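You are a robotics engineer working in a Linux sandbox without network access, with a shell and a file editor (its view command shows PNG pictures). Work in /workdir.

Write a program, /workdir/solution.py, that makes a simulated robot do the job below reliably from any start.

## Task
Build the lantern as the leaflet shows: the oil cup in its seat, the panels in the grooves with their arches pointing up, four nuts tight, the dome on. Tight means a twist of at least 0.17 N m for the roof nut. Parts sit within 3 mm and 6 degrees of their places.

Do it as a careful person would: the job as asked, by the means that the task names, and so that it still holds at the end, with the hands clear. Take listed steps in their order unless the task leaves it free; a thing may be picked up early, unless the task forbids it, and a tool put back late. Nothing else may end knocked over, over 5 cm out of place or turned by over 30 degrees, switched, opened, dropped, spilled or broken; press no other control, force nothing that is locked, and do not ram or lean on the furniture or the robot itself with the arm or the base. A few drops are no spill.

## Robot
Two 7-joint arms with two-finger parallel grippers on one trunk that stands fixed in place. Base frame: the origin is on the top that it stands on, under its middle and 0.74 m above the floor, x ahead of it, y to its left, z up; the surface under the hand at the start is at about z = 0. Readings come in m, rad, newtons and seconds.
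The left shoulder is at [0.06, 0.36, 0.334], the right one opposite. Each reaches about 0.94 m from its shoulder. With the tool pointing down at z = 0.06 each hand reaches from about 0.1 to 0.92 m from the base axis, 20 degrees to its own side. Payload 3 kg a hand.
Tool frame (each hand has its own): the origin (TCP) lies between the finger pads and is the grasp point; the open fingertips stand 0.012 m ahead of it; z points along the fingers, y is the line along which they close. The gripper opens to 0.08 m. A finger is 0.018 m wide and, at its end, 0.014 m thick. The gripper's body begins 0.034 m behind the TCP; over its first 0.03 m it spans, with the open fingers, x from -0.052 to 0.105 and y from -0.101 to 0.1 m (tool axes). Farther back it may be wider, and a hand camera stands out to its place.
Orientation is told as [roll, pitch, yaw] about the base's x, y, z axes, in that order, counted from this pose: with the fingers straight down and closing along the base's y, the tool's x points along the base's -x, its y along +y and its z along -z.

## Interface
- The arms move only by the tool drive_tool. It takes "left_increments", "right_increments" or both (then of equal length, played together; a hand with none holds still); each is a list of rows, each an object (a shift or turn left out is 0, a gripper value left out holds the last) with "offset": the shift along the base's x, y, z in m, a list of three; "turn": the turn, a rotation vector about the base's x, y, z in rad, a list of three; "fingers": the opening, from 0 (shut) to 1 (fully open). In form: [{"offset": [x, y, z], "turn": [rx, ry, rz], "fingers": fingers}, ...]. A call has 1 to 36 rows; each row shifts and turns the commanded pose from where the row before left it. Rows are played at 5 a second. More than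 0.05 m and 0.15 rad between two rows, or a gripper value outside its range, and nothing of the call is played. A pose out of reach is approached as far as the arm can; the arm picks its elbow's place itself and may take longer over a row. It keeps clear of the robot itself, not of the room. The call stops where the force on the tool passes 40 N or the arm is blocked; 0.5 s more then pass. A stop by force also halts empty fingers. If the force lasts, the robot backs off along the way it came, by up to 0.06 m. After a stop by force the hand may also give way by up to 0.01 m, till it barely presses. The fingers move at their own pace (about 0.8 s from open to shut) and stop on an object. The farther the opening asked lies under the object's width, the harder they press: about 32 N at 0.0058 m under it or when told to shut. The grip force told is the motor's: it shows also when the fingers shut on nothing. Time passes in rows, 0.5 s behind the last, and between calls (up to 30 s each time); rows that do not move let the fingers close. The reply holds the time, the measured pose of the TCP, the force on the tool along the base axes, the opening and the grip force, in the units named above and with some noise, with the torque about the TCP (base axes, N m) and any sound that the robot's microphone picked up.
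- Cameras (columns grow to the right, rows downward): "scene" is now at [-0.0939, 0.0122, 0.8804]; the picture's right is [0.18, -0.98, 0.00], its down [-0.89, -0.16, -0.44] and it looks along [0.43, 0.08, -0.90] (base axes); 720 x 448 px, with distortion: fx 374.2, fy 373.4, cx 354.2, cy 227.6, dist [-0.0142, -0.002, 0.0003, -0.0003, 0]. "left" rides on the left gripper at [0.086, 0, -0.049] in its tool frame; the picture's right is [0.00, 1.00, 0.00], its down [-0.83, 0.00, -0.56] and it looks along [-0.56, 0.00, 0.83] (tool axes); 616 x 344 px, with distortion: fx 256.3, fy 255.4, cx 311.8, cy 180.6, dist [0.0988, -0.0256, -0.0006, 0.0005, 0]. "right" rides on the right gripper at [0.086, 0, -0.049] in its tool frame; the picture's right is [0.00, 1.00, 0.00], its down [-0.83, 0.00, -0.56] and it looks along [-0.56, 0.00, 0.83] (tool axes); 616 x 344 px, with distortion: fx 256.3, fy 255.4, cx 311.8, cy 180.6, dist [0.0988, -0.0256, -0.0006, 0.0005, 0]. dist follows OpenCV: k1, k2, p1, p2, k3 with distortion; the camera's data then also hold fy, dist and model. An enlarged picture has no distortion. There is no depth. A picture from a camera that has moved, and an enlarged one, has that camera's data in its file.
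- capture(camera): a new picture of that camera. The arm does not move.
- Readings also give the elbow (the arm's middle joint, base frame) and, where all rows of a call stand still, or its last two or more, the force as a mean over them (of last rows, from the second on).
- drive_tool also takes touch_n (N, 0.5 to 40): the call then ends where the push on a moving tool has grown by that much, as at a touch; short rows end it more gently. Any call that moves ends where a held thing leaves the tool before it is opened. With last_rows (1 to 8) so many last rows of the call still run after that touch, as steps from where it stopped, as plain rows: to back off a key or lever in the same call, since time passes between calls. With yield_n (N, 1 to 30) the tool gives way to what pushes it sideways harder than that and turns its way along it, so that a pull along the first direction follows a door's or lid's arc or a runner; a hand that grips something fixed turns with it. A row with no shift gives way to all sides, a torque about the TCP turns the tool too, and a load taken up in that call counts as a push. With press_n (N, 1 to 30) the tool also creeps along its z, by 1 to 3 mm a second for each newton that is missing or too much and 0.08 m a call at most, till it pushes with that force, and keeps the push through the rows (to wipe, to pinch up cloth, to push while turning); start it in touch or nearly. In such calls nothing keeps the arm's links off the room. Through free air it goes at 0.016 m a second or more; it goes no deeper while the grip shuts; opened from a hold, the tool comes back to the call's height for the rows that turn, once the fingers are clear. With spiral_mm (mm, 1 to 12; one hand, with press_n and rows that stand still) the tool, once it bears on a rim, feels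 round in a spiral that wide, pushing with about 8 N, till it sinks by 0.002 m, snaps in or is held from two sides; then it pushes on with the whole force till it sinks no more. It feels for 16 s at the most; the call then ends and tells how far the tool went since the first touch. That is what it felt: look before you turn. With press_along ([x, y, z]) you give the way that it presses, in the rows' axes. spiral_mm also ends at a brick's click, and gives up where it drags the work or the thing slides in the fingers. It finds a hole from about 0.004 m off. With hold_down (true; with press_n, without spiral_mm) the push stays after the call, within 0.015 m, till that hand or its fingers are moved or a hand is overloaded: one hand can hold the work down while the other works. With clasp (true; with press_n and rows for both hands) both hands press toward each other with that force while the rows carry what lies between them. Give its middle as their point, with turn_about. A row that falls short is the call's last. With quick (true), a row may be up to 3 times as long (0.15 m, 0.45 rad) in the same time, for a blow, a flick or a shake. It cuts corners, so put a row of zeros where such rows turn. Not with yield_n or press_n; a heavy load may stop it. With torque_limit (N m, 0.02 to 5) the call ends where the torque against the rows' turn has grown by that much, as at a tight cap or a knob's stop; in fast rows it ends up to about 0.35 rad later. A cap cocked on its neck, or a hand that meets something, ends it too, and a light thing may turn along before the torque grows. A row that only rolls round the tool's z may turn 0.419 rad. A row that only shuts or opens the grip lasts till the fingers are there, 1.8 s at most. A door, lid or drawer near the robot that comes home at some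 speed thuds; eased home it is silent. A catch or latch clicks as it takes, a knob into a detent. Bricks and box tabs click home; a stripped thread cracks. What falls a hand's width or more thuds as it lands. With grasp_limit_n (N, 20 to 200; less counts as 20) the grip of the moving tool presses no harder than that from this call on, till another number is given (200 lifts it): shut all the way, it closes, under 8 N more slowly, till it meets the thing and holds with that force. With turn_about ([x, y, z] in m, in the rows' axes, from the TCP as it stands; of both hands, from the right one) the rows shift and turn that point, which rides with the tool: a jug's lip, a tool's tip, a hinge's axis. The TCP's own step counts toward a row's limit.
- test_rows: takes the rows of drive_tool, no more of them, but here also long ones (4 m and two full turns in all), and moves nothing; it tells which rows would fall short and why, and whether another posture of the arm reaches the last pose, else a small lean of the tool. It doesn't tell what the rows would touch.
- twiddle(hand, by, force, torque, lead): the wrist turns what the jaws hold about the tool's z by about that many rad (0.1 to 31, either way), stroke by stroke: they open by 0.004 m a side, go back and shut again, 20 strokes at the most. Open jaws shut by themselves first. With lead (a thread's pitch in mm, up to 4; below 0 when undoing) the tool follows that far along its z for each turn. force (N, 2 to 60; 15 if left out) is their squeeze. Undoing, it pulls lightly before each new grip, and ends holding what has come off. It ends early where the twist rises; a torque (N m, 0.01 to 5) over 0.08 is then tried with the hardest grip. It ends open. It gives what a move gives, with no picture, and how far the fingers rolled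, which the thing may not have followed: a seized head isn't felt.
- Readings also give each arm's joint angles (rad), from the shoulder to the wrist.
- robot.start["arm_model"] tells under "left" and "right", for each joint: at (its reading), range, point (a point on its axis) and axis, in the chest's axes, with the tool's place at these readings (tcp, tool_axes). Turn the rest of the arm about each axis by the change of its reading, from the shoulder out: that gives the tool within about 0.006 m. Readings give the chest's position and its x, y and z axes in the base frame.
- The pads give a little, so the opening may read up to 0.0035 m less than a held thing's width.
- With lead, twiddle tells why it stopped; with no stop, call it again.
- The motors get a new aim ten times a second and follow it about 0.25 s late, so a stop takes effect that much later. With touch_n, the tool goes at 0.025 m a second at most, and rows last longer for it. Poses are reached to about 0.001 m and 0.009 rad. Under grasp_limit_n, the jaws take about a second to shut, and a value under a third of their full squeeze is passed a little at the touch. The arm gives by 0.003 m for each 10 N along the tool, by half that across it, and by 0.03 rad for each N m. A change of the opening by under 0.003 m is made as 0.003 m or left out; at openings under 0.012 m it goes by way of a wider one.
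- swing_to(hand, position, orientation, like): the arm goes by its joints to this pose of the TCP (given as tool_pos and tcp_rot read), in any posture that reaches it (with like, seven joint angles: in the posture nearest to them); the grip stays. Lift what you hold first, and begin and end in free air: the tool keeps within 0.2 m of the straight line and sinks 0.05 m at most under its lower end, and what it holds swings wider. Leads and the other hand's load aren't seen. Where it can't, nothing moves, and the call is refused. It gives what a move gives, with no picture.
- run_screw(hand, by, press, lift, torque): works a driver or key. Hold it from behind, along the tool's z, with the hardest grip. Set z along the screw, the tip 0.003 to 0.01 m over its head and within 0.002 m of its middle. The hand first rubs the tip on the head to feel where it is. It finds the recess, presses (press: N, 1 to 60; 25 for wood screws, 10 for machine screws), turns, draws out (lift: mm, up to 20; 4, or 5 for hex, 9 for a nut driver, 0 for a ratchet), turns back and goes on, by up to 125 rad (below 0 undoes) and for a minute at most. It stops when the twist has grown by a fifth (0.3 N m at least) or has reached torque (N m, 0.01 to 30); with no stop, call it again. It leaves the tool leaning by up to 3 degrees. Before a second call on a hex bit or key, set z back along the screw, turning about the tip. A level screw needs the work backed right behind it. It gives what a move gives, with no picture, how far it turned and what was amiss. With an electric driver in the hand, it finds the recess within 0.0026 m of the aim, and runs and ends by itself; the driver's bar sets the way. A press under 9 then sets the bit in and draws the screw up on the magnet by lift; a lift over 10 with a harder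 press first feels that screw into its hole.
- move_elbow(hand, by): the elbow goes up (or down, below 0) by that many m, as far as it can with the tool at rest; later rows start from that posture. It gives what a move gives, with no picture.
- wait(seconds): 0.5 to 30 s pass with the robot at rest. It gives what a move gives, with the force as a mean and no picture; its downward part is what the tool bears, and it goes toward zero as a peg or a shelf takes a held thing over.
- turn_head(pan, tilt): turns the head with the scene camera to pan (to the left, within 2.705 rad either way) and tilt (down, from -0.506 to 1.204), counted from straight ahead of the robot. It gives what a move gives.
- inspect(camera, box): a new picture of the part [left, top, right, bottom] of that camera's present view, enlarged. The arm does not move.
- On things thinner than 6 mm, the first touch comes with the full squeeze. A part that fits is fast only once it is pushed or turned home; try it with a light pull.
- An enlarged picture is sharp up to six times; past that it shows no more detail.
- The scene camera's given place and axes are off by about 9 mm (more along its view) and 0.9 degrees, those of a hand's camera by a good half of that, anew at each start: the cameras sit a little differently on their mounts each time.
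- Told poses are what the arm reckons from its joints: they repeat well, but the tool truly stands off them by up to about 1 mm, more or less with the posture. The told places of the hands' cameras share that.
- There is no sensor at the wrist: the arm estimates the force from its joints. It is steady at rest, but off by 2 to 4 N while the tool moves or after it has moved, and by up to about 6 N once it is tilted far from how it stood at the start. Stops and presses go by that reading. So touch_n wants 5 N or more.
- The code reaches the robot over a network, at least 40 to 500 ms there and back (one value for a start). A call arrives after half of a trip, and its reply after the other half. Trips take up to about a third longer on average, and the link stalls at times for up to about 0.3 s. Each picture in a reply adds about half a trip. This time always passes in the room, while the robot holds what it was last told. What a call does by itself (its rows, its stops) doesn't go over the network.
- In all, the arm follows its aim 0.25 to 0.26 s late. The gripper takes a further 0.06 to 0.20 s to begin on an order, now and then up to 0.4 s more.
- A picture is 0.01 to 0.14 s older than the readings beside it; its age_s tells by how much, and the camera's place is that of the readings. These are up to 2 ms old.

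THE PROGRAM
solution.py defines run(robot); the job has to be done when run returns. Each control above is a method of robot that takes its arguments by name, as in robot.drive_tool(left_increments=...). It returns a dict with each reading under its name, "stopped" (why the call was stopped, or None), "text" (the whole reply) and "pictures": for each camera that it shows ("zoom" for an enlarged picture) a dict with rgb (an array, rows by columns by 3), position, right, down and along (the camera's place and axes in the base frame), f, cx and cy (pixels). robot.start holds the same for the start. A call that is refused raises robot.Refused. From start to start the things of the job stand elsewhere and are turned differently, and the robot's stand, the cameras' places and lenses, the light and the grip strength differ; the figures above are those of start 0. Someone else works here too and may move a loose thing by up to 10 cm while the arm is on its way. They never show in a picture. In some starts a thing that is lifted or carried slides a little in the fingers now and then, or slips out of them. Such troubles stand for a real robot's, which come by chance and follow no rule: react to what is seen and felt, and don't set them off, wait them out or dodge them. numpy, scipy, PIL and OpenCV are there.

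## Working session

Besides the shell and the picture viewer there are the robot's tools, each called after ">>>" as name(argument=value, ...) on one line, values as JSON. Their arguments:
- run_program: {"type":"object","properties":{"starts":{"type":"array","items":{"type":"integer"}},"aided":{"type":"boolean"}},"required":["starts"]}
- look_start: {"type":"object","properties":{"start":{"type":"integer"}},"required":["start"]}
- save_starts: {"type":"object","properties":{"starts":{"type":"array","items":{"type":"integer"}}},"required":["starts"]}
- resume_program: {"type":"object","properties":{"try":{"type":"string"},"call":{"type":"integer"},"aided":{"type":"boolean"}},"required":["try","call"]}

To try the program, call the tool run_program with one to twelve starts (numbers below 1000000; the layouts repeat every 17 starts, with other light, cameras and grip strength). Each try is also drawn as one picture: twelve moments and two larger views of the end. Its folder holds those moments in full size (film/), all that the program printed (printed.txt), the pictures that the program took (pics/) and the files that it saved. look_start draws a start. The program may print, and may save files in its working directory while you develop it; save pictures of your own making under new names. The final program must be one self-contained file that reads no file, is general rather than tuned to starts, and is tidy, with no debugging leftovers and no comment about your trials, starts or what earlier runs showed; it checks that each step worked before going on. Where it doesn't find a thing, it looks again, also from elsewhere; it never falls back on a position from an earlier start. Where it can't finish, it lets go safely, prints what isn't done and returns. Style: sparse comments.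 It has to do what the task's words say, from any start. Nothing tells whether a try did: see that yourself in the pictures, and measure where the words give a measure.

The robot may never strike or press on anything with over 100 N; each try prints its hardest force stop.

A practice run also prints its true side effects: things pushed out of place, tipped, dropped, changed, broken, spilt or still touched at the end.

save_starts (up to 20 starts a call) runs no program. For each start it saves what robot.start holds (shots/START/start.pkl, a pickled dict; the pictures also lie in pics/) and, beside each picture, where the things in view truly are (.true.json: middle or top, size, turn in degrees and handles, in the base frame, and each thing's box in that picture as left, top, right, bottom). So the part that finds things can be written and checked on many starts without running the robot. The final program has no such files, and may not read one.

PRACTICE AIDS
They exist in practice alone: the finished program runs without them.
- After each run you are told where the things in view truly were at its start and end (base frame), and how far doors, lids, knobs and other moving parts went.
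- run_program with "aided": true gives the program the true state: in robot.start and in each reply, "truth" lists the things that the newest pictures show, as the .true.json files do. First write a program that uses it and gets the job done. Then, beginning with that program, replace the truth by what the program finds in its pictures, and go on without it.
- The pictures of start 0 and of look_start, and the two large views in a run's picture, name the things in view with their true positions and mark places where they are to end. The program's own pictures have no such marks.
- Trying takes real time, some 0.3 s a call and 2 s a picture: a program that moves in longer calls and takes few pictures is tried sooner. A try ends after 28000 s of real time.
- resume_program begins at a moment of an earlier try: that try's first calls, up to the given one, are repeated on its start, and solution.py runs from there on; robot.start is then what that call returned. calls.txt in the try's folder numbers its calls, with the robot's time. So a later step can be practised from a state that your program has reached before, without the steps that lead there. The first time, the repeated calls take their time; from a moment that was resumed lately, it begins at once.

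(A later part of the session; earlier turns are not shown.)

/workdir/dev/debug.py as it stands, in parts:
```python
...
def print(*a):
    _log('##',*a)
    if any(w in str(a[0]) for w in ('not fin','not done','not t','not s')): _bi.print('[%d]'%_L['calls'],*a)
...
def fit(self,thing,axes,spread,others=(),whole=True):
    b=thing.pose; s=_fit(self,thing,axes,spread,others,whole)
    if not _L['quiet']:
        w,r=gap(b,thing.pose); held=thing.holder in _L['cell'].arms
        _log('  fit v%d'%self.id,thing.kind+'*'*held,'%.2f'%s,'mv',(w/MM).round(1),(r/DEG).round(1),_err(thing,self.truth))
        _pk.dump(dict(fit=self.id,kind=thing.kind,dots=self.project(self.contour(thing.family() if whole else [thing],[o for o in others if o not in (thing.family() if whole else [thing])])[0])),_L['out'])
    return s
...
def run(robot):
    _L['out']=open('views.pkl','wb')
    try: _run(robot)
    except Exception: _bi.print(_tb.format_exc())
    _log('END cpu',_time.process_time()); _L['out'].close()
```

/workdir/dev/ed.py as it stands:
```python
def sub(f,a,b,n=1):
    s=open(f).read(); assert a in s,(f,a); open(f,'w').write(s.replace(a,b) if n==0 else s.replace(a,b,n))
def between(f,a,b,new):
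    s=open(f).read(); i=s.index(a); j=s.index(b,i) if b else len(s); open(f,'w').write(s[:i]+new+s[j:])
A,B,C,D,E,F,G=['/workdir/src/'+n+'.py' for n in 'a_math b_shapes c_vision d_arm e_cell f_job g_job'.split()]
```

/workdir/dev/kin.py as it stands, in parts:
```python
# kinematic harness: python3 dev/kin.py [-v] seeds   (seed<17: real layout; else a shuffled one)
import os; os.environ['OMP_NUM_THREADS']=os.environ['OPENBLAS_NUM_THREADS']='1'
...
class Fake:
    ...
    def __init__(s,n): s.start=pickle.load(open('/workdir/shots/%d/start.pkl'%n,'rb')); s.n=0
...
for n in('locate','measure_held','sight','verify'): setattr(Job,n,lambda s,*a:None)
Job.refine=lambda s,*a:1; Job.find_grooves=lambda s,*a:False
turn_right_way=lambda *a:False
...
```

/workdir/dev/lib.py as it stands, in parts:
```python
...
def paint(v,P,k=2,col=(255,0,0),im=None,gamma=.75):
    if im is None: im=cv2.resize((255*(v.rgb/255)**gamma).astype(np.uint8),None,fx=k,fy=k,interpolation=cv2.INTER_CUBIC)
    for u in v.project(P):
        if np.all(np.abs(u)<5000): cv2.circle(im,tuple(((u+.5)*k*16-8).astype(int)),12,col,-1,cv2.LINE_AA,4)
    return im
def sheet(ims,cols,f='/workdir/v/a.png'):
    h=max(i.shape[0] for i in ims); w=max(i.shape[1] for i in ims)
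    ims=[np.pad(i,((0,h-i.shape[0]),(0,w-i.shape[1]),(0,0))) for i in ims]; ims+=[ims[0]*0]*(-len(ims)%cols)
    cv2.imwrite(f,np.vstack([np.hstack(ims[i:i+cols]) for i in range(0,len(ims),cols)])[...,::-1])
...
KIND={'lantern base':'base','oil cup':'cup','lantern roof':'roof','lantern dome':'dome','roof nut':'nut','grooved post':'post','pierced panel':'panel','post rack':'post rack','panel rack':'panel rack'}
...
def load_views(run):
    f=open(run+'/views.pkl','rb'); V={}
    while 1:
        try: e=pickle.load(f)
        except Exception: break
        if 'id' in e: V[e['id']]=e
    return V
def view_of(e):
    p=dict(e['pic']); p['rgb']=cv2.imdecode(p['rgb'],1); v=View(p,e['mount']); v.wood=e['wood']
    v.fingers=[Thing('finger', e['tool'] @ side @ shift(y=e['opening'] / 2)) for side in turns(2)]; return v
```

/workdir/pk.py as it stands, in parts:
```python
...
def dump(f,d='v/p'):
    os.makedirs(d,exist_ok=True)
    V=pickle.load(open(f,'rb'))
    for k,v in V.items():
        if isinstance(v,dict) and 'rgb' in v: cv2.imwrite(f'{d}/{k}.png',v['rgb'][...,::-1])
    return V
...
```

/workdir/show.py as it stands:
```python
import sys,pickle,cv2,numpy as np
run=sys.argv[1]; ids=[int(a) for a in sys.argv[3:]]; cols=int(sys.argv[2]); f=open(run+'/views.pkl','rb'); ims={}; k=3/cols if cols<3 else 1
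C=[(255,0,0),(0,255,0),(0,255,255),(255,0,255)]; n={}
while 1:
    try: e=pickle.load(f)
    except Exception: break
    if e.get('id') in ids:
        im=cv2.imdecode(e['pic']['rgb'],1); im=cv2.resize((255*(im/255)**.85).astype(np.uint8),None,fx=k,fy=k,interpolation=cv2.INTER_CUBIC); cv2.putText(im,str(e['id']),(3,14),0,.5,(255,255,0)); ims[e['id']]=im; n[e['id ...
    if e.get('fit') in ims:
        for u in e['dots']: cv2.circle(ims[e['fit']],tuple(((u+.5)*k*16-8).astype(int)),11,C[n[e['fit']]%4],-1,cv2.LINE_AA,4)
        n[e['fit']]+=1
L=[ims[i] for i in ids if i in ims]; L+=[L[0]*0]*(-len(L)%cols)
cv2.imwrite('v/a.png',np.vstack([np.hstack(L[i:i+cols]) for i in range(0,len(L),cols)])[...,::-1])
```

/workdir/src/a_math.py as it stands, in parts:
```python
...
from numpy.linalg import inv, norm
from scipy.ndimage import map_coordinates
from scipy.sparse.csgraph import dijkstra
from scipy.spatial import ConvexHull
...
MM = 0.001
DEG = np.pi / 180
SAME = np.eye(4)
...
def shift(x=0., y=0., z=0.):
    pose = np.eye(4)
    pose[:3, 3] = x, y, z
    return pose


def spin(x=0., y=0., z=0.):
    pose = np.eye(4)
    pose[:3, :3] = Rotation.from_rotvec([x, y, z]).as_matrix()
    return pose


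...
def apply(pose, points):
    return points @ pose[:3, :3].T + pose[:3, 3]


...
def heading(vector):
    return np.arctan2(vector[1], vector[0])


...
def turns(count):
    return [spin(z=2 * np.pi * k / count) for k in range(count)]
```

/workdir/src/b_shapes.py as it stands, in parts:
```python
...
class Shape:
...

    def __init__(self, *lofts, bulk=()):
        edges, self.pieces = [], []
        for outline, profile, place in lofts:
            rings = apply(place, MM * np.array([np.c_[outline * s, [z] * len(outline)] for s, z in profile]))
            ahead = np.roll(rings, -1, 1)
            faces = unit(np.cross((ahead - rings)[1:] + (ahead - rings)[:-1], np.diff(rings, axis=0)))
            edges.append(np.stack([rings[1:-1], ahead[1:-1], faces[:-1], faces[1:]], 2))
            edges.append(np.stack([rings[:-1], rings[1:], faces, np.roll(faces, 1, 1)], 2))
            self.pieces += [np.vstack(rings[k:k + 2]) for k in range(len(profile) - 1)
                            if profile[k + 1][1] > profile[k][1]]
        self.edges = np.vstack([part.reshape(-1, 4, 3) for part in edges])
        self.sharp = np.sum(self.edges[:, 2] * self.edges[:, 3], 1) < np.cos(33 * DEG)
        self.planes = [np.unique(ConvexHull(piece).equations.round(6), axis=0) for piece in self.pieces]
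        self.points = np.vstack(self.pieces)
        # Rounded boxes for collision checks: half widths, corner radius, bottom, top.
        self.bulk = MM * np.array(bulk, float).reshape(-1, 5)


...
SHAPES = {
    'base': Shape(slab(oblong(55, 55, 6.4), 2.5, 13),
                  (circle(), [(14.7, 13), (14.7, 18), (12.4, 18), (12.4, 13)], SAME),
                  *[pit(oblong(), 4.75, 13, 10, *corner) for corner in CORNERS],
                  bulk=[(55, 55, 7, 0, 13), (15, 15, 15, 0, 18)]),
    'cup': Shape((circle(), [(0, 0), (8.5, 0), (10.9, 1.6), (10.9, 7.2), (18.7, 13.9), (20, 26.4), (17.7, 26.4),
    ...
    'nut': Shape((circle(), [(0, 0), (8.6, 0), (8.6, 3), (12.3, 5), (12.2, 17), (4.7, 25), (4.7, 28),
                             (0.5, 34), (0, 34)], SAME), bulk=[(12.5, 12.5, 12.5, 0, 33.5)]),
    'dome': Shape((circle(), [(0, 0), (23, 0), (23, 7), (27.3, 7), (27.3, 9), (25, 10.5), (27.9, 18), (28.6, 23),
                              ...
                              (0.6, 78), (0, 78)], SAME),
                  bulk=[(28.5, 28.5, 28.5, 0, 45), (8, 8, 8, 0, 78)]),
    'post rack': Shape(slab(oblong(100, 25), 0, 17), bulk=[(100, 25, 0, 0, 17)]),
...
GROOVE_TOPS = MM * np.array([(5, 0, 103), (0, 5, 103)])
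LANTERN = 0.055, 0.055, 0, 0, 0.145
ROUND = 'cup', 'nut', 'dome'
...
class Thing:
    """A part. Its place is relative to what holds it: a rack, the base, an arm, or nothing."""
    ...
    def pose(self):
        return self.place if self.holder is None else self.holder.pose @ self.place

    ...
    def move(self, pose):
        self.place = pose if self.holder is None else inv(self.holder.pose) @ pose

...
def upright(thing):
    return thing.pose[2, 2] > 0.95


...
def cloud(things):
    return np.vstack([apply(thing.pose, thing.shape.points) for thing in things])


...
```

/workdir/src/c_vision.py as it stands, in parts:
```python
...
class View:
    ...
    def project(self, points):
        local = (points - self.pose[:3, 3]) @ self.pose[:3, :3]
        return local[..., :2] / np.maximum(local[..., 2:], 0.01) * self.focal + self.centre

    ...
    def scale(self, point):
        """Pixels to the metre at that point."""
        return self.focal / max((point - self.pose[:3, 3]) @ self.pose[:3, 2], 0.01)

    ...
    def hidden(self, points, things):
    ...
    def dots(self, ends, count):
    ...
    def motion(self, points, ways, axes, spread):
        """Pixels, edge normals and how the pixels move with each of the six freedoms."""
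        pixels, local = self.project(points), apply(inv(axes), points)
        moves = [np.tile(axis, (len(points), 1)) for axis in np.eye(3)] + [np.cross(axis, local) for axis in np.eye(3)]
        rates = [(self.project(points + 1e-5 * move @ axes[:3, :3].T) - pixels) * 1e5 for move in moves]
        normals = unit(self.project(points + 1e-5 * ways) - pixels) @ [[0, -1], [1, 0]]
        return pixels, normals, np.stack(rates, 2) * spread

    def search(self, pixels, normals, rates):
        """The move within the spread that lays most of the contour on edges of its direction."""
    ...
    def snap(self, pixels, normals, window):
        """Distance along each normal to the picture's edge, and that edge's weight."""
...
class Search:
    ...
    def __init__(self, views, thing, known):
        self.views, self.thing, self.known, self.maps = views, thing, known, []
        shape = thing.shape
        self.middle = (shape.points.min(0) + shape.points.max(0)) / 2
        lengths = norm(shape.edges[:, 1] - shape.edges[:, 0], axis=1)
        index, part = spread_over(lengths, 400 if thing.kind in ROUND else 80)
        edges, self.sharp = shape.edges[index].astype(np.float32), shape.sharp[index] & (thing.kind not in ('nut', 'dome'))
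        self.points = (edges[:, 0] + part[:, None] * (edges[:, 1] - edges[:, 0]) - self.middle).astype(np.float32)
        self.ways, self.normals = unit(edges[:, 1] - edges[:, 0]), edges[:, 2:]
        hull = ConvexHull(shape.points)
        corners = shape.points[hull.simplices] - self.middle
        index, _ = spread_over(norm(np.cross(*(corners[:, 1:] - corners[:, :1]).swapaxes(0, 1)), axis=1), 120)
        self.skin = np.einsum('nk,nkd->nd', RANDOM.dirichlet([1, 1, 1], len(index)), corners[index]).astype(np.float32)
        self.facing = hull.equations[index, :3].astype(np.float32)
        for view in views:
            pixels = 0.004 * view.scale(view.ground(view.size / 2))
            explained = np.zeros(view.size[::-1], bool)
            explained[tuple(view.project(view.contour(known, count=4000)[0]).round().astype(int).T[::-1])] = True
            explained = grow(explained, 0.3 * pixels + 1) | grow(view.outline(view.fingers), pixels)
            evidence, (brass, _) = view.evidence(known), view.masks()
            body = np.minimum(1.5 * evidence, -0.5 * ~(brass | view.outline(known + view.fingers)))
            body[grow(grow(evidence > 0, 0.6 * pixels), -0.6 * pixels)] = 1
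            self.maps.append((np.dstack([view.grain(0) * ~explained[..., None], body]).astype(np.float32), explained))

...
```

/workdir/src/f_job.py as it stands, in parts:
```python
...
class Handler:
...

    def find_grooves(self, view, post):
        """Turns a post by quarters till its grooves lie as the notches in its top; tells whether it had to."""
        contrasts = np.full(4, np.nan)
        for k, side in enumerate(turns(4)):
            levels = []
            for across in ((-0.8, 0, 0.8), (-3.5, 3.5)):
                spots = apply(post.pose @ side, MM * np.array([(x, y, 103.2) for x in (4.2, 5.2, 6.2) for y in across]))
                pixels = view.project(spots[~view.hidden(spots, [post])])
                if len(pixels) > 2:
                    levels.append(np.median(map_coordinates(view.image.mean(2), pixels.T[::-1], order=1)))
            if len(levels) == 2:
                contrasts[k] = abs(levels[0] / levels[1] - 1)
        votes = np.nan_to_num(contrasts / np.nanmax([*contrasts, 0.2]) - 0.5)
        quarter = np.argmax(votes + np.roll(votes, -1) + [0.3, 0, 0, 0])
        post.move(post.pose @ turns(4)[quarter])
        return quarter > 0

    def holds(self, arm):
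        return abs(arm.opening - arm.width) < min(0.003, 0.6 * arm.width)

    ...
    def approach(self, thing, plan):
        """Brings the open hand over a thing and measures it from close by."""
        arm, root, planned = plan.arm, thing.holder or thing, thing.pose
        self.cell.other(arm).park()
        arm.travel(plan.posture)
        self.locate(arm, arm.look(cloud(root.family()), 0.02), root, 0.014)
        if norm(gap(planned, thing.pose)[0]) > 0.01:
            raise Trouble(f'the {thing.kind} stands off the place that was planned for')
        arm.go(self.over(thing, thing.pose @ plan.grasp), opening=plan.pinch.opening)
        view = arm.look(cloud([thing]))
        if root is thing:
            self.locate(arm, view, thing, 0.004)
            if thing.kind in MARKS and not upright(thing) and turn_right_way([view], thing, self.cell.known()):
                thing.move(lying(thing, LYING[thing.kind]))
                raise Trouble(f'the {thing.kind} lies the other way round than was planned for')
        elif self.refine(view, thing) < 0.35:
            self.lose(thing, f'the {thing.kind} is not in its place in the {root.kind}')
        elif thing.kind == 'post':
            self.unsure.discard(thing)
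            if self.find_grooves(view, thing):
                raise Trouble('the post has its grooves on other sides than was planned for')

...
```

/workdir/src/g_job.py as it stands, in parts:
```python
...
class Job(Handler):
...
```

View /workdir/v/a.png

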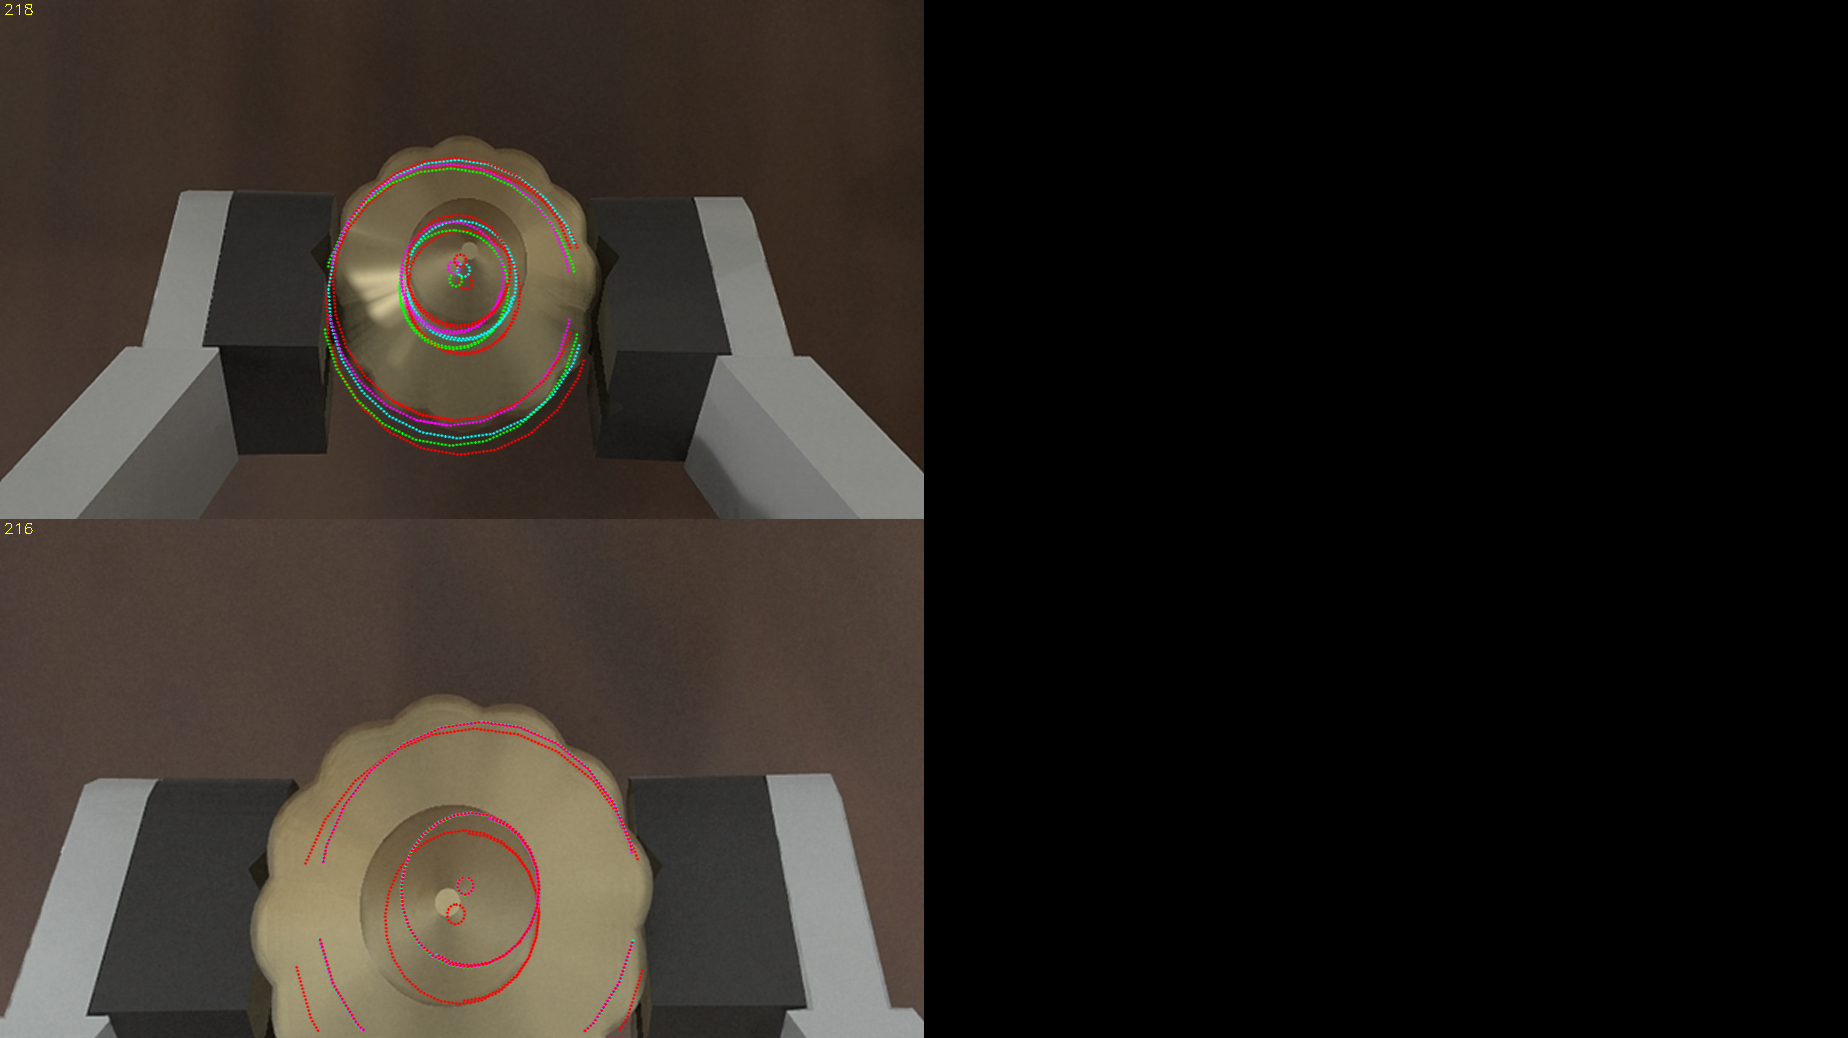

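```bash
cd /workdir; python3 show.py runs/034_start6 2 207 209; cp v/a.png v/b.png;  python3 show.py runs/034_start8 2 205 207; python3 -c "
import cv2,numpy as np
cv2.imwrite('v/a.png',np.vstack([cv2.imread('v/b.png'),cv2.imread('v/a.png')]))"
```

```text
(no output)
```

View /workdir/v/a.png

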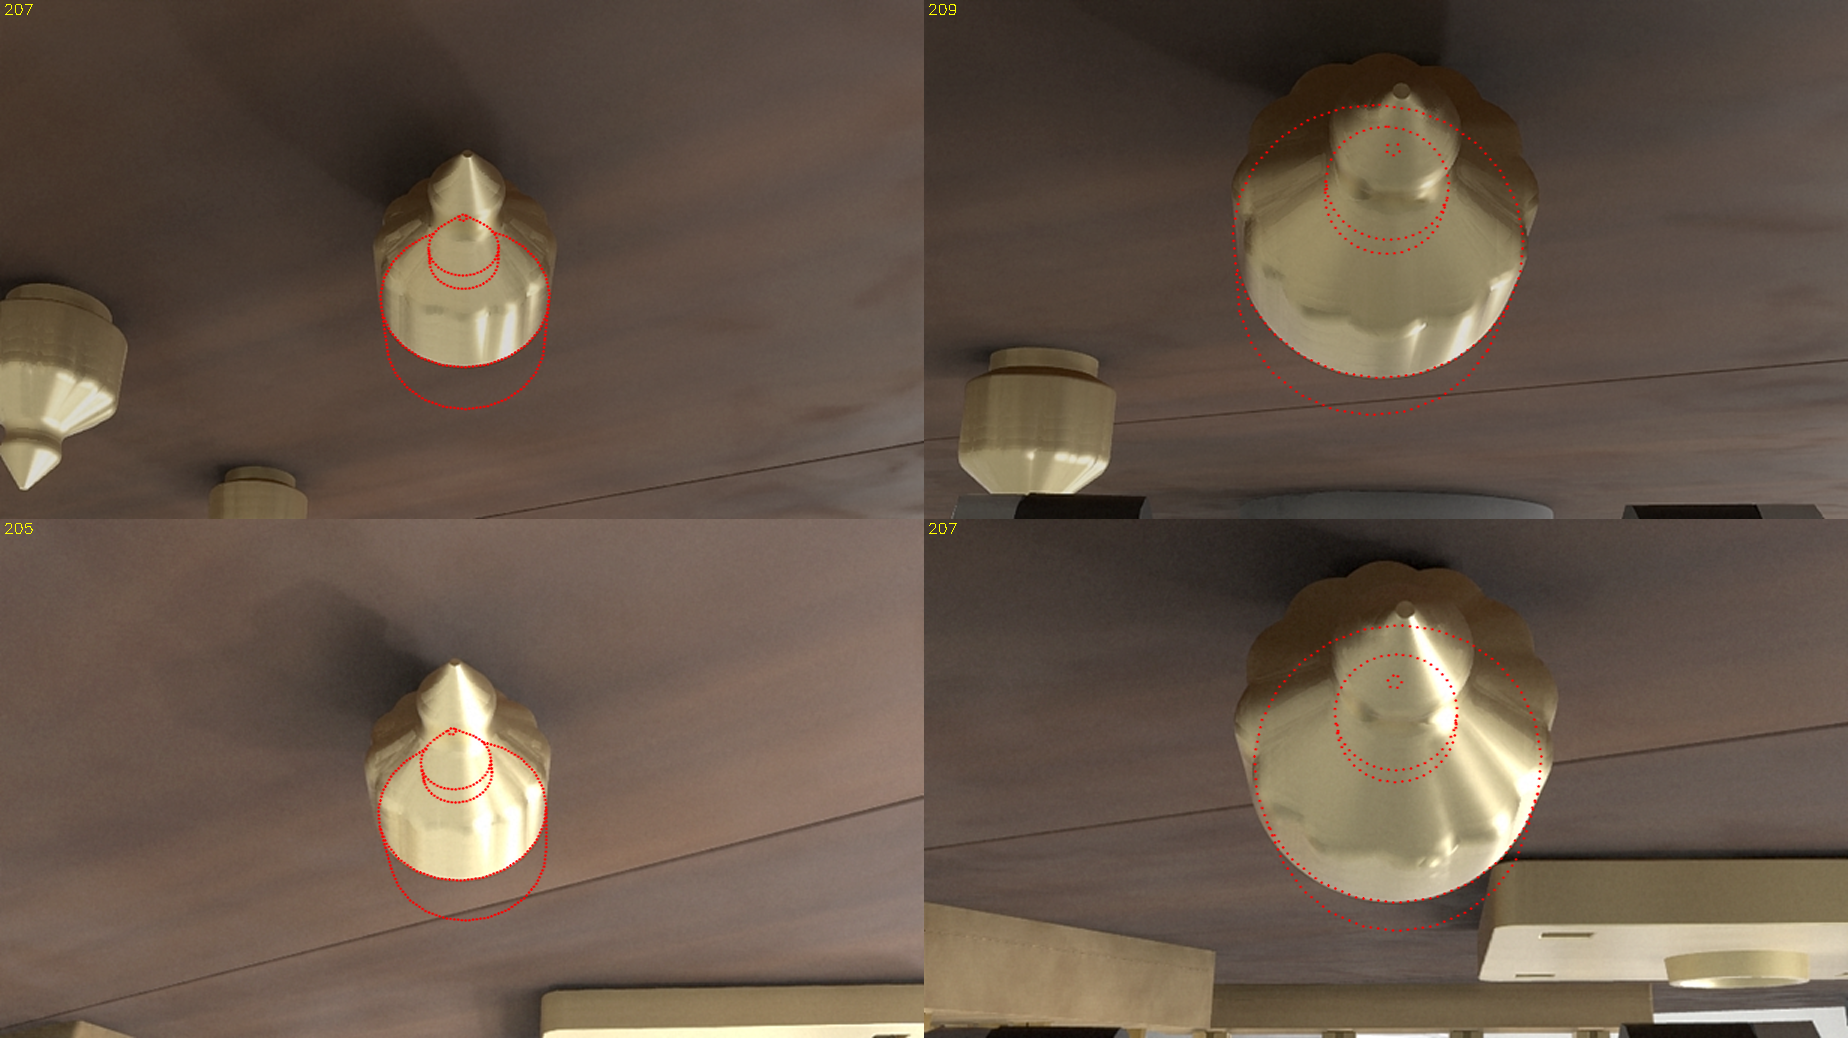

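```bash
cd /workdir; cat > dev/n1.py <<'E'
# bench of locate/refine/measure fits on round parts: python3 dev/n1.py runs...
import os,re; os.environ['OMP_NUM_THREADS']=os.environ['OPENBLAS_NUM_THREADS']='1'
exec(open('/workdir/dev/lib.py').read())
MID={'cup':13,'dome':39,'nut':16.7}
def cases(run):
    V=load_views(run); seen=set()
    for l in open(run+'/log.txt'):
        m=re.search(r'fit v(\d+) (nut|dome)(\*?) ',l)
        if not m or (m[1],m[2]) in seen or int(m[1]) not in V: continue
        seen.add((m[1],m[2])); e=V[int(m[1])]; v=view_of(e); kind=m[2]
        known=[Thing(k,p) for k,p,h in e['state']]
        for t in known: t.load=[]
        L=[(t,h) for t,(k,p,h) in zip(known,e['state']) if k==kind and (h in('left','right'))==bool(m[3])]
        if not L: continue
        t,h=min(L,key=lambda th:norm(v.project(cloud([th[0]]).mean(0))-v.size/2))
        if h=='base': continue
        T=[u for u in e['truth'] if KIND.get(u['name'])==kind]
        if not T: continue
        c=apply(t.pose,np.array([0,0,MID[kind]*MM])); u=min(T,key=lambda u:norm(c-u['centre']))
        if norm(c-u['centre'])<.012: yield run[5:]+':'+m[1],e,v,t,known,np.array(u['centre']),bool(m[3])
def one(run):
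    out=[]; S={k:SHAPES[k].sharp.copy() for k in('nut','dome')}
    for name,e,v,t,known,c,held in cases(run):
        b=t.pose; row=[]
        for var in (0,1,2):
            for k in S:
                z=SHAPES[k].edges[:,0,2]
                SHAPES[k].sharp=S[k]&([True,False,z<(.0035 if k=='nut' else .0105)][var])
            t.move(b)
            if held: s=v.fit(t,e['tool'],[0.001, 0.0006, 0, 0.003, 0.003, 0],known)
            else:
                sp=.014; s=v.fit(t,shift(*cloud([t]).mean(0)),[sp,sp,0,0,0,(not upright(t))*sp*12],known)
            row+=[s,*((apply(t.pose,np.array([0,0,MID[t.kind]*MM]))-c)[:2]/MM)]
        out.append((name,t.kind+'*'*held+('U' if upright(t) else 'L'),row))
    for k in S: SHAPES[k].sharp=S[k]
    return out
import multiprocessing as mp
with mp.Pool(2) as p: R=sum(p.map(one,sys.argv[1:],1),[])
pickle.dump(R,open('/tmp/n1.pkl','wb'))
for k in sorted({r[1] for r in R}):
    A=np.array([r[2] for r in R if r[1]==k]).reshape(-1,3,3); E=norm(A[...,1:],axis=2)
    print(k,len(A),'med err',np.median(E,0),'>4.5:',(E>4.5).sum(0),'support p5',np.percentile(A[...,0],5,0),'med',np.median(A[...,0],0))
for n,k,r in R:
    a=np.array(r).reshape(3,3)
    if (norm(a[:,1:],axis=1)>4.5).any(): print(n,k,a.ravel().round(1))
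E
time python3 dev/n1.py runs/034_start* runs/032_start* runs/033_start*
```

```text
dome*U 14 med err [1.07 1.06 1.08] >4.5: [0 0 0] support p5 [0.51 0.51 0.56] med [0.59 0.69 0.66]
domeU 18 med err [1.59 1.58 1.68] >4.5: [0 0 0] support p5 [0.58 0.59 0.61] med [0.64 0.63 0.66]
nut*L 25 med err [1.4  1.68 1.34] >4.5: [0 0 0] support p5 [0.23 0.23 0.2 ] med [0.41 0.44 0.46]
nut*U 120 med err [1.32 1.28 1.32] >4.5: [3 3 3] support p5 [0.23 0.25 0.24] med [0.53 0.54 0.56]
nutL 226 med err [1.2  1.29 1.26] >4.5: [6 1 2] support p5 [0.38 0.43 0.43] med [0.52 0.58 0.58]
nutU 164 med err [1.19 1.19 1.19] >4.5: [12 12 12] support p5 [0.24 0.29 0.29] med [0.62 0.67 0.67]
034_start15:48 nutL [  0.2 -13.3  -2.    0.6  -1.8   0.5   0.6  -1.8   0.5]
034_start6:207 nutL [ 0.4 -7.6  4.4  0.6  3.7 -1.8  0.6  3.7 -1.8]
034_start6:209 nutL [ 0.3 -3.6  2.8  0.3  2.1 -0.8  0.3  1.6 -0.6]
034_start8:205 nutL [ 0.4 -9.9  6.7  0.7  1.6 -0.   0.7  1.6 -0. ]
034_start8:207 nutL [ 0.4  4.3 -2.1  0.3  4.4 -2.1  0.3  4.4 -2.1]
032_start1:145 nutL [ 0.6  0.3 -0.9  0.5  0.1 -0.9  0.4  3.   5.7]
032_start1:201 nutU [ 0.2 -4.9  5.6  0.2 -7.2  1.4  0.3 -7.2  1.4]
032_start1:225 nutU [ 0.2 -4.9  2.1  0.3 -5.2  0.7  0.3 -5.2  0.7]
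032_start1:248 nutU [ 0.3 -4.5  2.   0.3 -5.4  0.8  0.3 -5.4  0.8]
032_start1:250 nutU [ 0.2 -6.5 -0.9  0.3 -5.5 -0.4  0.3 -5.5 -0.4]
032_start1:274 nutU [ 0.3 -7.   4.3  0.4 -7.   4.3  0.4 -7.   4.3]
032_start1:276 nutU [  0.2  -6.6   3.9   0.2 -10.7  11.3   0.2 -10.7  11.3]
032_start1:298 nutU [ 0.3 -5.5  2.6  0.4 -5.5  2.4  0.4 -5.5  2.4]
032_start1:300 nutU [ 0.2 -5.5  1.7  0.3 -5.5  1.7  0.3 -5.5  1.7]
032_start1:324 nutU [  0.2  -7.    3.5   0.3  -7.1   3.6   0.3 -10.8   9.6]
032_start1:348 nutU [ 0.3 -7.6  4.2  0.4 -7.5  4.3  0.4 -7.5  4.3]
032_start1:350 nutU [ 0.3 -7.1  4.1  0.3 -7.1  4.2  0.3 -7.1  4.2]
032_start1:359 nut*U [ 0.2 -4.   6.8  0.3 -4.2  6.9  0.3 -4.2  6.9]
032_start3:93 nutL [ 0.4 10.1 -6.   0.7 -1.5  0.1  0.7 -1.5  0.1]
032_start3:584 nutU [ 0.2  4.  -2.2  0.3  4.1 -2.2  0.3  3.9 -2.6]
032_start3:617 nut*U [ 0.4 -3.5  3.5  0.5 -3.5  3.5  0.5 -3.5  3.5]
032_start3:619 nut*U [ 0.3 -5.9  0.7  0.4 -6.   0.6  0.4 -6.   0.7]
real	1m7.442s
user	2m1.172s
sys	0m1.642s
```

```bash
cd /workdir; python3 - <<'E'
import pickle,numpy as np
R=pickle.load(open('/tmp/n1.pkl','rb'))
for k in ('nutL','nutU','nut*U','nut*L'):
    print(k,sorted([(round(r[3],2),n) for n,kk,r in R if kk==k and np.hypot(*r[4:6])<4])[:9])
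E
cat > dev/g1.py <<'E'
# find_grooves on verify views of posts
import os,re; os.environ['OMP_NUM_THREADS']=os.environ['OPENBLAS_NUM_THREADS']='1'
exec(open('/workdir/dev/lib.py').read())
for run in sys.argv[1:]:
    V=load_views(run); L=open(run+'/log.txt').read().split('\n'); out=[]
    for i,l in enumerate(L):
        if re.search(r'release \w+ post base',l):
            m=re.search(r'fit v(\d+) base',L[i+1])
            if not m: continue
            e=V[int(m[1])]; v=view_of(e); known=[Thing(k,p) for k,p,h in e['state']]
            for t in known: t.load=[]
            post=min([t for t in known if t.kind=='post'],key=lambda t:norm(t.pose[:2,3]-e['tool'][:2,3]))
            v.fit(post,post.pose,[.002,.002,0,.015,.015,.1],known)
            u=min([u for u in e['truth'] if u['name']=='grooved post'],key=lambda u:norm(post.pose[:2,3]-u['centre'][:2]))
            b=post.pose; r=''
            for turn in turns(4):
                post.move(b@turn); Job.find_grooves(None,v,post); r+=str(int(round((heading(post.pose[:3,0])/DEG-u['yaw'])/90))%4)
            out.append(r)
    print(run,out)
E
python3 dev/g1.py runs/034_start* runs/032_start[45] runs/024_start[59]
```

```text
nutL [(0.28, '034_start6:209'), (0.4, '033_start9:128'), (0.4, '034_start0:76'), (0.4, '034_start6:188'), (0.41, '032_start4:76'), (0.41, '034_start1:142'), (0.42, '034_start15:75'), (0.42, '034_start8:287'), (0.43, '033_start9:106')]
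nutU [(0.0, '033_start14:430'), (0.0, '033_start2:552'), (0.0, '034_start1:557'), (0.32, '032_start3:562'), (0.36, '032_start3:608'), (0.43, '032_start3:560'), (0.43, '032_start3:606'), (0.46, '034_start8:283'), (0.48, '034_start14:422')]
nut*U [(0.17, '033_start14:117'), (0.18, '032_start3:143'), (0.18, '034_start6:218'), (0.2, '032_start4:86'), (0.23, '034_start8:278'), (0.24, '034_start8:216'), (0.26, '033_start2:1014'), (0.27, '034_start15:162'), (0.3, '034_start1:151')]
nut*L [(0.18, '033_start2:918'), (0.23, '032_start5:60'), (0.26, '033_start9:76'), (0.34, '034_start15:143'), (0.37, '032_start4:151'), (0.37, '033_start2:143'), (0.38, '032_start4:44'), (0.38, '034_start14:54'), (0.4, '034_start8:144')]
runs/034_start0 ['0003', '0003', '0003', '0000']
runs/034_start1 ['0100', '0003', '0000', '0000']
runs/034_start14 ['0000', '0000', '0000', '0000']
runs/034_start15 ['0000', '0000', '0003', '0000']
runs/034_start6 ['0100', '0000', '1000', '0100']
runs/034_start8 ['0000', '0003', '0003', '0000']
runs/032_start4 ['0003', '0003', '0003', '0003']
runs/032_start5 ['0003', '0003', '0000', '0000']
runs/024_start5 ['0000', '0003', '0000', '0000']
runs/024_start9 ['0000', '0000', '0000', '0000']
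```

```bash
cd /workdir; cat > dev/g2.py <<'E'
# find_grooves on approach views of posts
import os,re; os.environ['OMP_NUM_THREADS']=os.environ['OPENBLAS_NUM_THREADS']='1'
exec(open('/workdir/dev/lib.py').read())
ims=[]
for run in sys.argv[1:]:
    V=load_views(run); L=open(run+'/log.txt').read().split('\n'); out=[]
    for i,l in enumerate(L):
        if re.search(r'approach post',l):
            m=next((m for m in (re.search(r'fit v(\d+) post 0',x) for x in L[i+1:i+3]) if m),None)
            if not m: continue
            e=V[int(m[1])]; v=view_of(e); known=[Thing(k,p) for k,p,h in e['state']]
            for t in known: t.load=[]
            post=min([t for t in known if t.kind=='post'],key=lambda t:norm((t.pose@shift(z=.12))[:3,3]-e['tool'][:3,3]))
            if not upright(post): continue
            v.fit(post,post.pose,[.001,.001,0,.015,.015,.1],known)
            u=min([u for u in e['truth'] if u['name']=='grooved post'],key=lambda u:norm(post.pose[:2,3]-u['centre'][:2]))
            b=post.pose; r=''
            for turn in turns(4):
                post.move(b@turn); Job.find_grooves(None,v,post); r+=str(int(round((heading(post.pose[:3,0])/DEG-u['yaw'])/90))%4)
            out.append(r)
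            if r!='0000':
                c=v.project((b@shift(z=.103))[:3,3]).astype(int); im=paint(v,np.zeros((0,3)),k=2); ims.append(im[max(0,2*c[1]-110):2*c[1]+110,max(0,2*c[0]-110):2*c[0]+110])
    print(run,out)
if ims: sheet(ims[:24],8)
E
python3 dev/g2.py runs/034_start* runs/032_start[45] runs/024_start[59] runs/033_start*
```

```text
runs/034_start0 ['0003', '0003', '0003', '0000']
runs/034_start1 ['0100', '0000', '0111', '0000']
runs/034_start14 ['0000', '0000', '0100', '0100']
runs/034_start15 ['0000', '0000', '0000', '0000']
runs/034_start6 ['0100', '0111', '0100', '0100', '1111', '1111', '0100']
runs/034_start8 ['0000', '0000', '0000', '0000']
runs/032_start4 ['0000', '0000', '0000', '0000']
runs/032_start5 ['0000', '0000', '0100', '0000']
runs/024_start5 []
runs/024_start9 []
runs/033_start14 ['0000', '0000', '0100']
runs/033_start2 ['0003', '0100', '0000', '0000']
runs/033_start9 ['0100', '0100', '0100', '0000']
```

View /workdir/v/a.png

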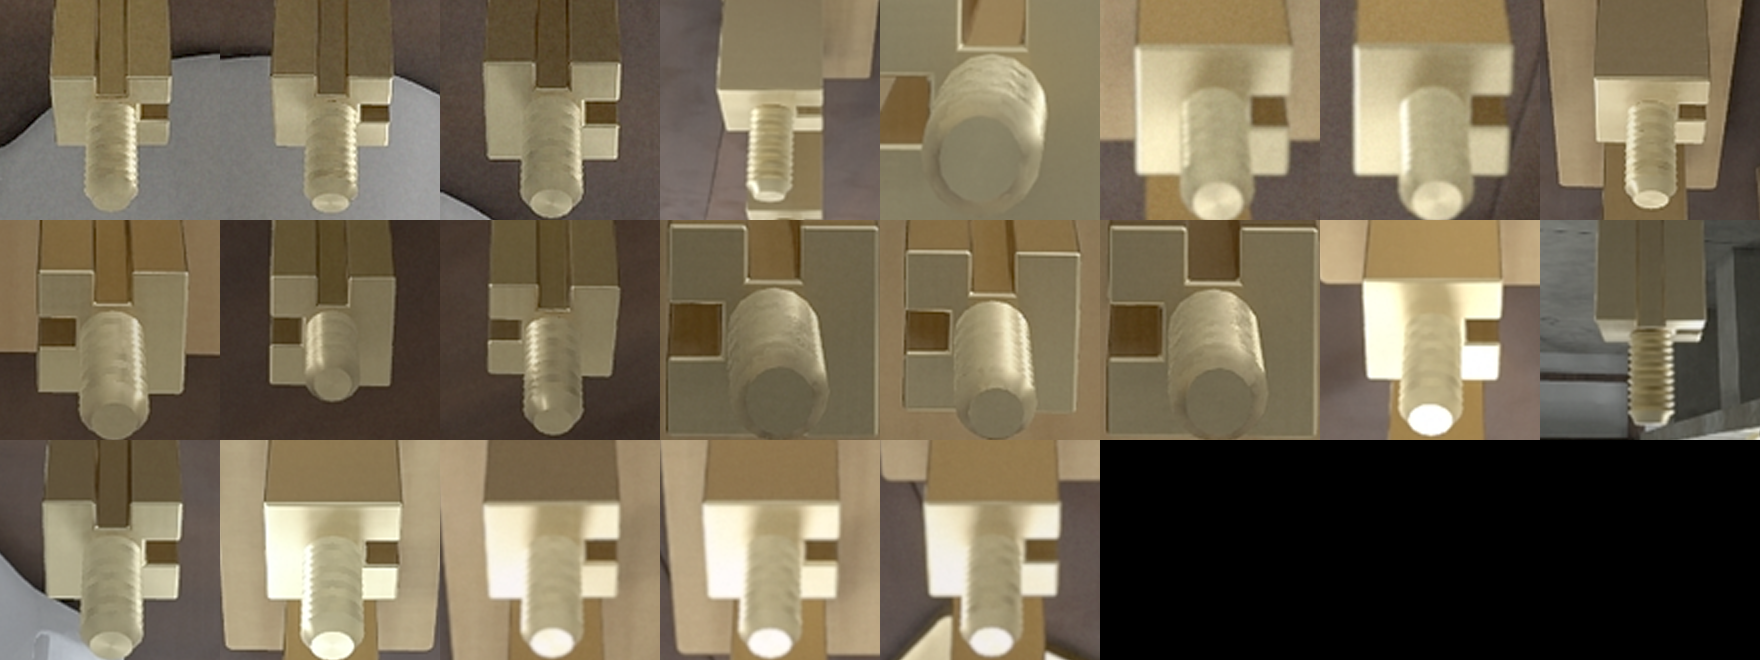

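```bash
cd /workdir; cp -r src src_old4; cat > /tmp/e.py <<'E'
exec(open('/workdir/dev/ed.py').read())
between(F,"    def find_grooves(self","    def holds(self","")
sub(F,"self.find_grooves(view, thing)","find_grooves(view, thing)")
open(C,'a').write('''

def find_grooves(view, post):
    """Turns a post by quarters till its grooves lie as the notches in its top; tells whether it had to."""
    votes = np.zeros(4)
    for k, side in enumerate(turns(4)):
        points, ways = view.dots(apply(post.pose @ side, NOTCH_EDGES), 100)
        seen = ~view.hidden(points, [post])
        if seen.sum() > 0.6 * len(points):
            pixels, normals, _ = view.motion(points[seen], ways[seen], SAME, np.zeros(6))
            votes[k] = np.mean(view.snap(pixels, normals, max(1.5, 0.5 * MM * view.scale(points[0])))[1]) - 0.5
    view.votes = votes
    quarter = np.argmax(votes + np.roll(votes, -1) + [0.15, 0, 0, 0])
    post.move(post.pose @ turns(4)[quarter])
    return quarter > 0
''')
sub(B,"LANTERN = ","NOTCH_EDGES = MM * np.array([[(4.3, y, 103), (6.4, y, 103)] for y in (-1.8, 1.8)])\nLANTERN = ")
sub(A,"from scipy.ndimage import map_coordinates\n","")
sub(B,"def __init__(self, *lofts, bulk=()):","def __init__(self, *lofts, bulk=(), rounded=False):")
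sub(B,"self.sharp = np.sum(self.edges[:, 2] * self.edges[:, 3], 1) < np.cos(33 * DEG)","self.sharp = (np.sum(self.edges[:, 2] * self.edges[:, 3], 1) < np.cos(33 * DEG)) & (not rounded)")
sub(B,"bulk=[(12.5, 12.5, 12.5, 0, 33.5)])","bulk=[(12.5, 12.5, 12.5, 0, 33.5)], rounded=True)")
sub(B,"(8, 8, 8, 0, 78)])","(8, 8, 8, 0, 78)], rounded=True)")
sub(C,"shape.sharp[index] & (thing.kind not in ('nut', 'dome'))","shape.sharp[index]")
for f in ('dev/g1.py','dev/g2.py'):
    sub(f,"Job.find_grooves(None,v,post)","find_grooves(v,post)")
    sub(f,"            out.append(r)","            post.move(b@spin(z=round((u['yaw']*DEG-heading(b[:3,0]))/(np.pi/2))*np.pi/2)); find_grooves(v,post); out.append(r+' '+' '.join('%d'%(10*x) for x in v.votes))")
sub('dev/kin.py',"Job.find_grooves=lambda s,*a:False","find_grooves=lambda *a:False")
E
python3 /tmp/e.py; python3 dev/g2.py runs/034_start* runs/032_start[45] runs/033_start*;  python3 dev/g1.py runs/034_start* runs/032_start[45]
```

```text
runs/034_start0 ['0000 4 4 -3 0', '0000 4 4 -1 0', '0000 4 4 -4 0', '0000 4 0 -3 -4']
runs/034_start1 ['0100 0 4 -1 -4', '0000 4 0 -4 -4', '0000 4 4 -4 -4', '0000 4 0 -4 -4']
runs/034_start14 ['0000 4 0 -4 -4', '0000 4 0 -4 -4', '0100 0 4 -1 -3', '0100 0 4 -1 -3']
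runs/034_start15 ['0000 4 0 -4 -3', '0000 4 4 -3 0', '0000 4 4 -3 0', '0000 4 0 -4 -3']
runs/034_start6 ['0000 0 4 -2 -4', '0000 4 4 0 -4', '0000 4 4 0 -4', '0000 4 4 0 -4', '0000 4 4 0 -4', '0000 4 4 0 -4', '0000 4 4 0 -4']
runs/034_start8 ['0000 4 4 -4 0', '0000 4 4 -4 0', '0000 4 0 -4 -4', '0000 4 4 -4 0']
runs/032_start4 ['0000 4 4 -3 0', '0000 4 4 -3 0', '0000 4 4 -4 0', '0000 4 4 -4 0']
runs/032_start5 ['0000 4 4 -4 0', '0000 4 4 -4 0', '1111 0 4 2 -4', '0000 4 0 -4 -4']
runs/033_start14 ['0000 4 0 -4 -4', '0000 4 0 -4 -4', '0000 4 4 0 0']
runs/033_start2 ['0000 4 4 -4 0', '0000 0 4 -2 -4', '0000 4 0 -4 -4', '0000 4 0 -4 -4']
runs/033_start9 ['0100 0 4 0 -4', '0100 0 4 0 -4', '1111 0 4 2 -4', '0000 4 0 -4 -4']
runs/034_start0 ['0000 4 4 -1 0', '0000 4 4 -4 0', '0000 4 4 -4 0', '0000 4 0 -4 -4']
runs/034_start1 ['1111 0 4 3 -2', '0000 4 0 -4 -4', '0000 4 4 -3 -4', '0000 4 0 -4 -3']
runs/034_start14 ['0000 4 3 -4 -4', '0000 4 0 -4 -4', '0000 0 4 -4 -4', '0000 0 4 -4 -4']
runs/034_start15 ['0000 4 0 -4 -4', '0000 4 4 -4 0', '0000 4 4 -4 0', '0000 4 0 -4 -4']
runs/034_start6 ['1111 0 4 3 -3', '0000 4 4 0 -4', '0000 4 4 0 -4', '0000 4 4 0 -4']
runs/034_start8 ['0000 4 4 -4 0', '0000 4 4 -2 0', '0000 4 0 -3 -3', '0000 4 4 -4 0']
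runs/032_start4 ['0000 4 4 -4 0', '0000 4 4 -3 0', '0000 4 4 -4 0', '0000 4 4 -4 0']
runs/032_start5 ['0000 4 4 -5 0', '0000 4 4 -4 0', '0000 0 4 -4 -4', '0000 4 0 -4 -4']
```

```bash
cd /workdir; sed -i 's/view.scale(points\[0\])))\[1\]) - 0.5/view.scale(points[0])))[1] ** 5) - 0.45/; s/\[0.15, 0, 0, 0\]/[0.1, 0, 0, 0]/' src/c_vision.py; python3 dev/g2.py runs/034_start* runs/032_start[45] runs/033_start*;  python3 dev/g1.py runs/034_start[16]
```

```text
runs/034_start0 ['0000 5 4 -4 0', '0000 5 5 -4 0', '0000 5 5 -4 0', '0000 5 0 -4 -4']
runs/034_start1 ['0000 0 5 -3 -4', '0000 5 0 -4 -4', '0000 4 3 -4 -4', '0000 4 0 -4 -4']
runs/034_start14 ['0000 3 0 -4 -4', '0000 4 0 -4 -4', '0000 0 5 -3 -4', '0000 0 5 -3 -4']
runs/034_start15 ['0000 4 0 -4 -4', '0000 5 4 -4 0', '0000 5 4 -4 0', '0000 4 0 -4 -4']
runs/034_start6 ['0000 0 5 -4 -4', '0000 4 5 0 -4', '0000 4 5 0 -4', '0000 4 5 0 -4', '0000 4 5 0 -4', '0000 4 5 0 -4', '0000 5 5 0 -4']
runs/034_start8 ['0000 5 4 -4 0', '0000 5 5 -4 0', '0000 4 0 -4 -4', '0000 5 4 -4 0']
runs/032_start4 ['0000 5 5 -4 0', '0000 4 4 -4 0', '0000 5 4 -4 0', '0000 5 5 -4 0']
runs/032_start5 ['0000 5 5 -4 0', '0000 5 5 -4 0', '0000 0 5 -1 -4', '0000 4 0 -4 -4']
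runs/033_start14 ['0000 4 0 -4 -4', '0000 4 0 -4 -4', '0000 5 4 -2 0']
runs/033_start2 ['0000 5 5 -4 0', '0000 0 5 -4 -4', '0000 4 0 -4 -4', '0000 5 0 -4 -4']
runs/033_start9 ['0000 0 5 -1 -4', '0000 0 4 -1 -4', '0100 0 5 0 -4', '0000 4 0 -4 -4']
runs/034_start1 ['0000 0 5 -1 -4', '0000 4 0 -4 -4', '0000 3 4 -4 -4', '0000 5 0 -4 -4']
runs/034_start6 ['0111 0 5 0 -4', '0000 4 5 0 -4', '0000 4 5 0 -4', '0000 4 5 0 -4']
```

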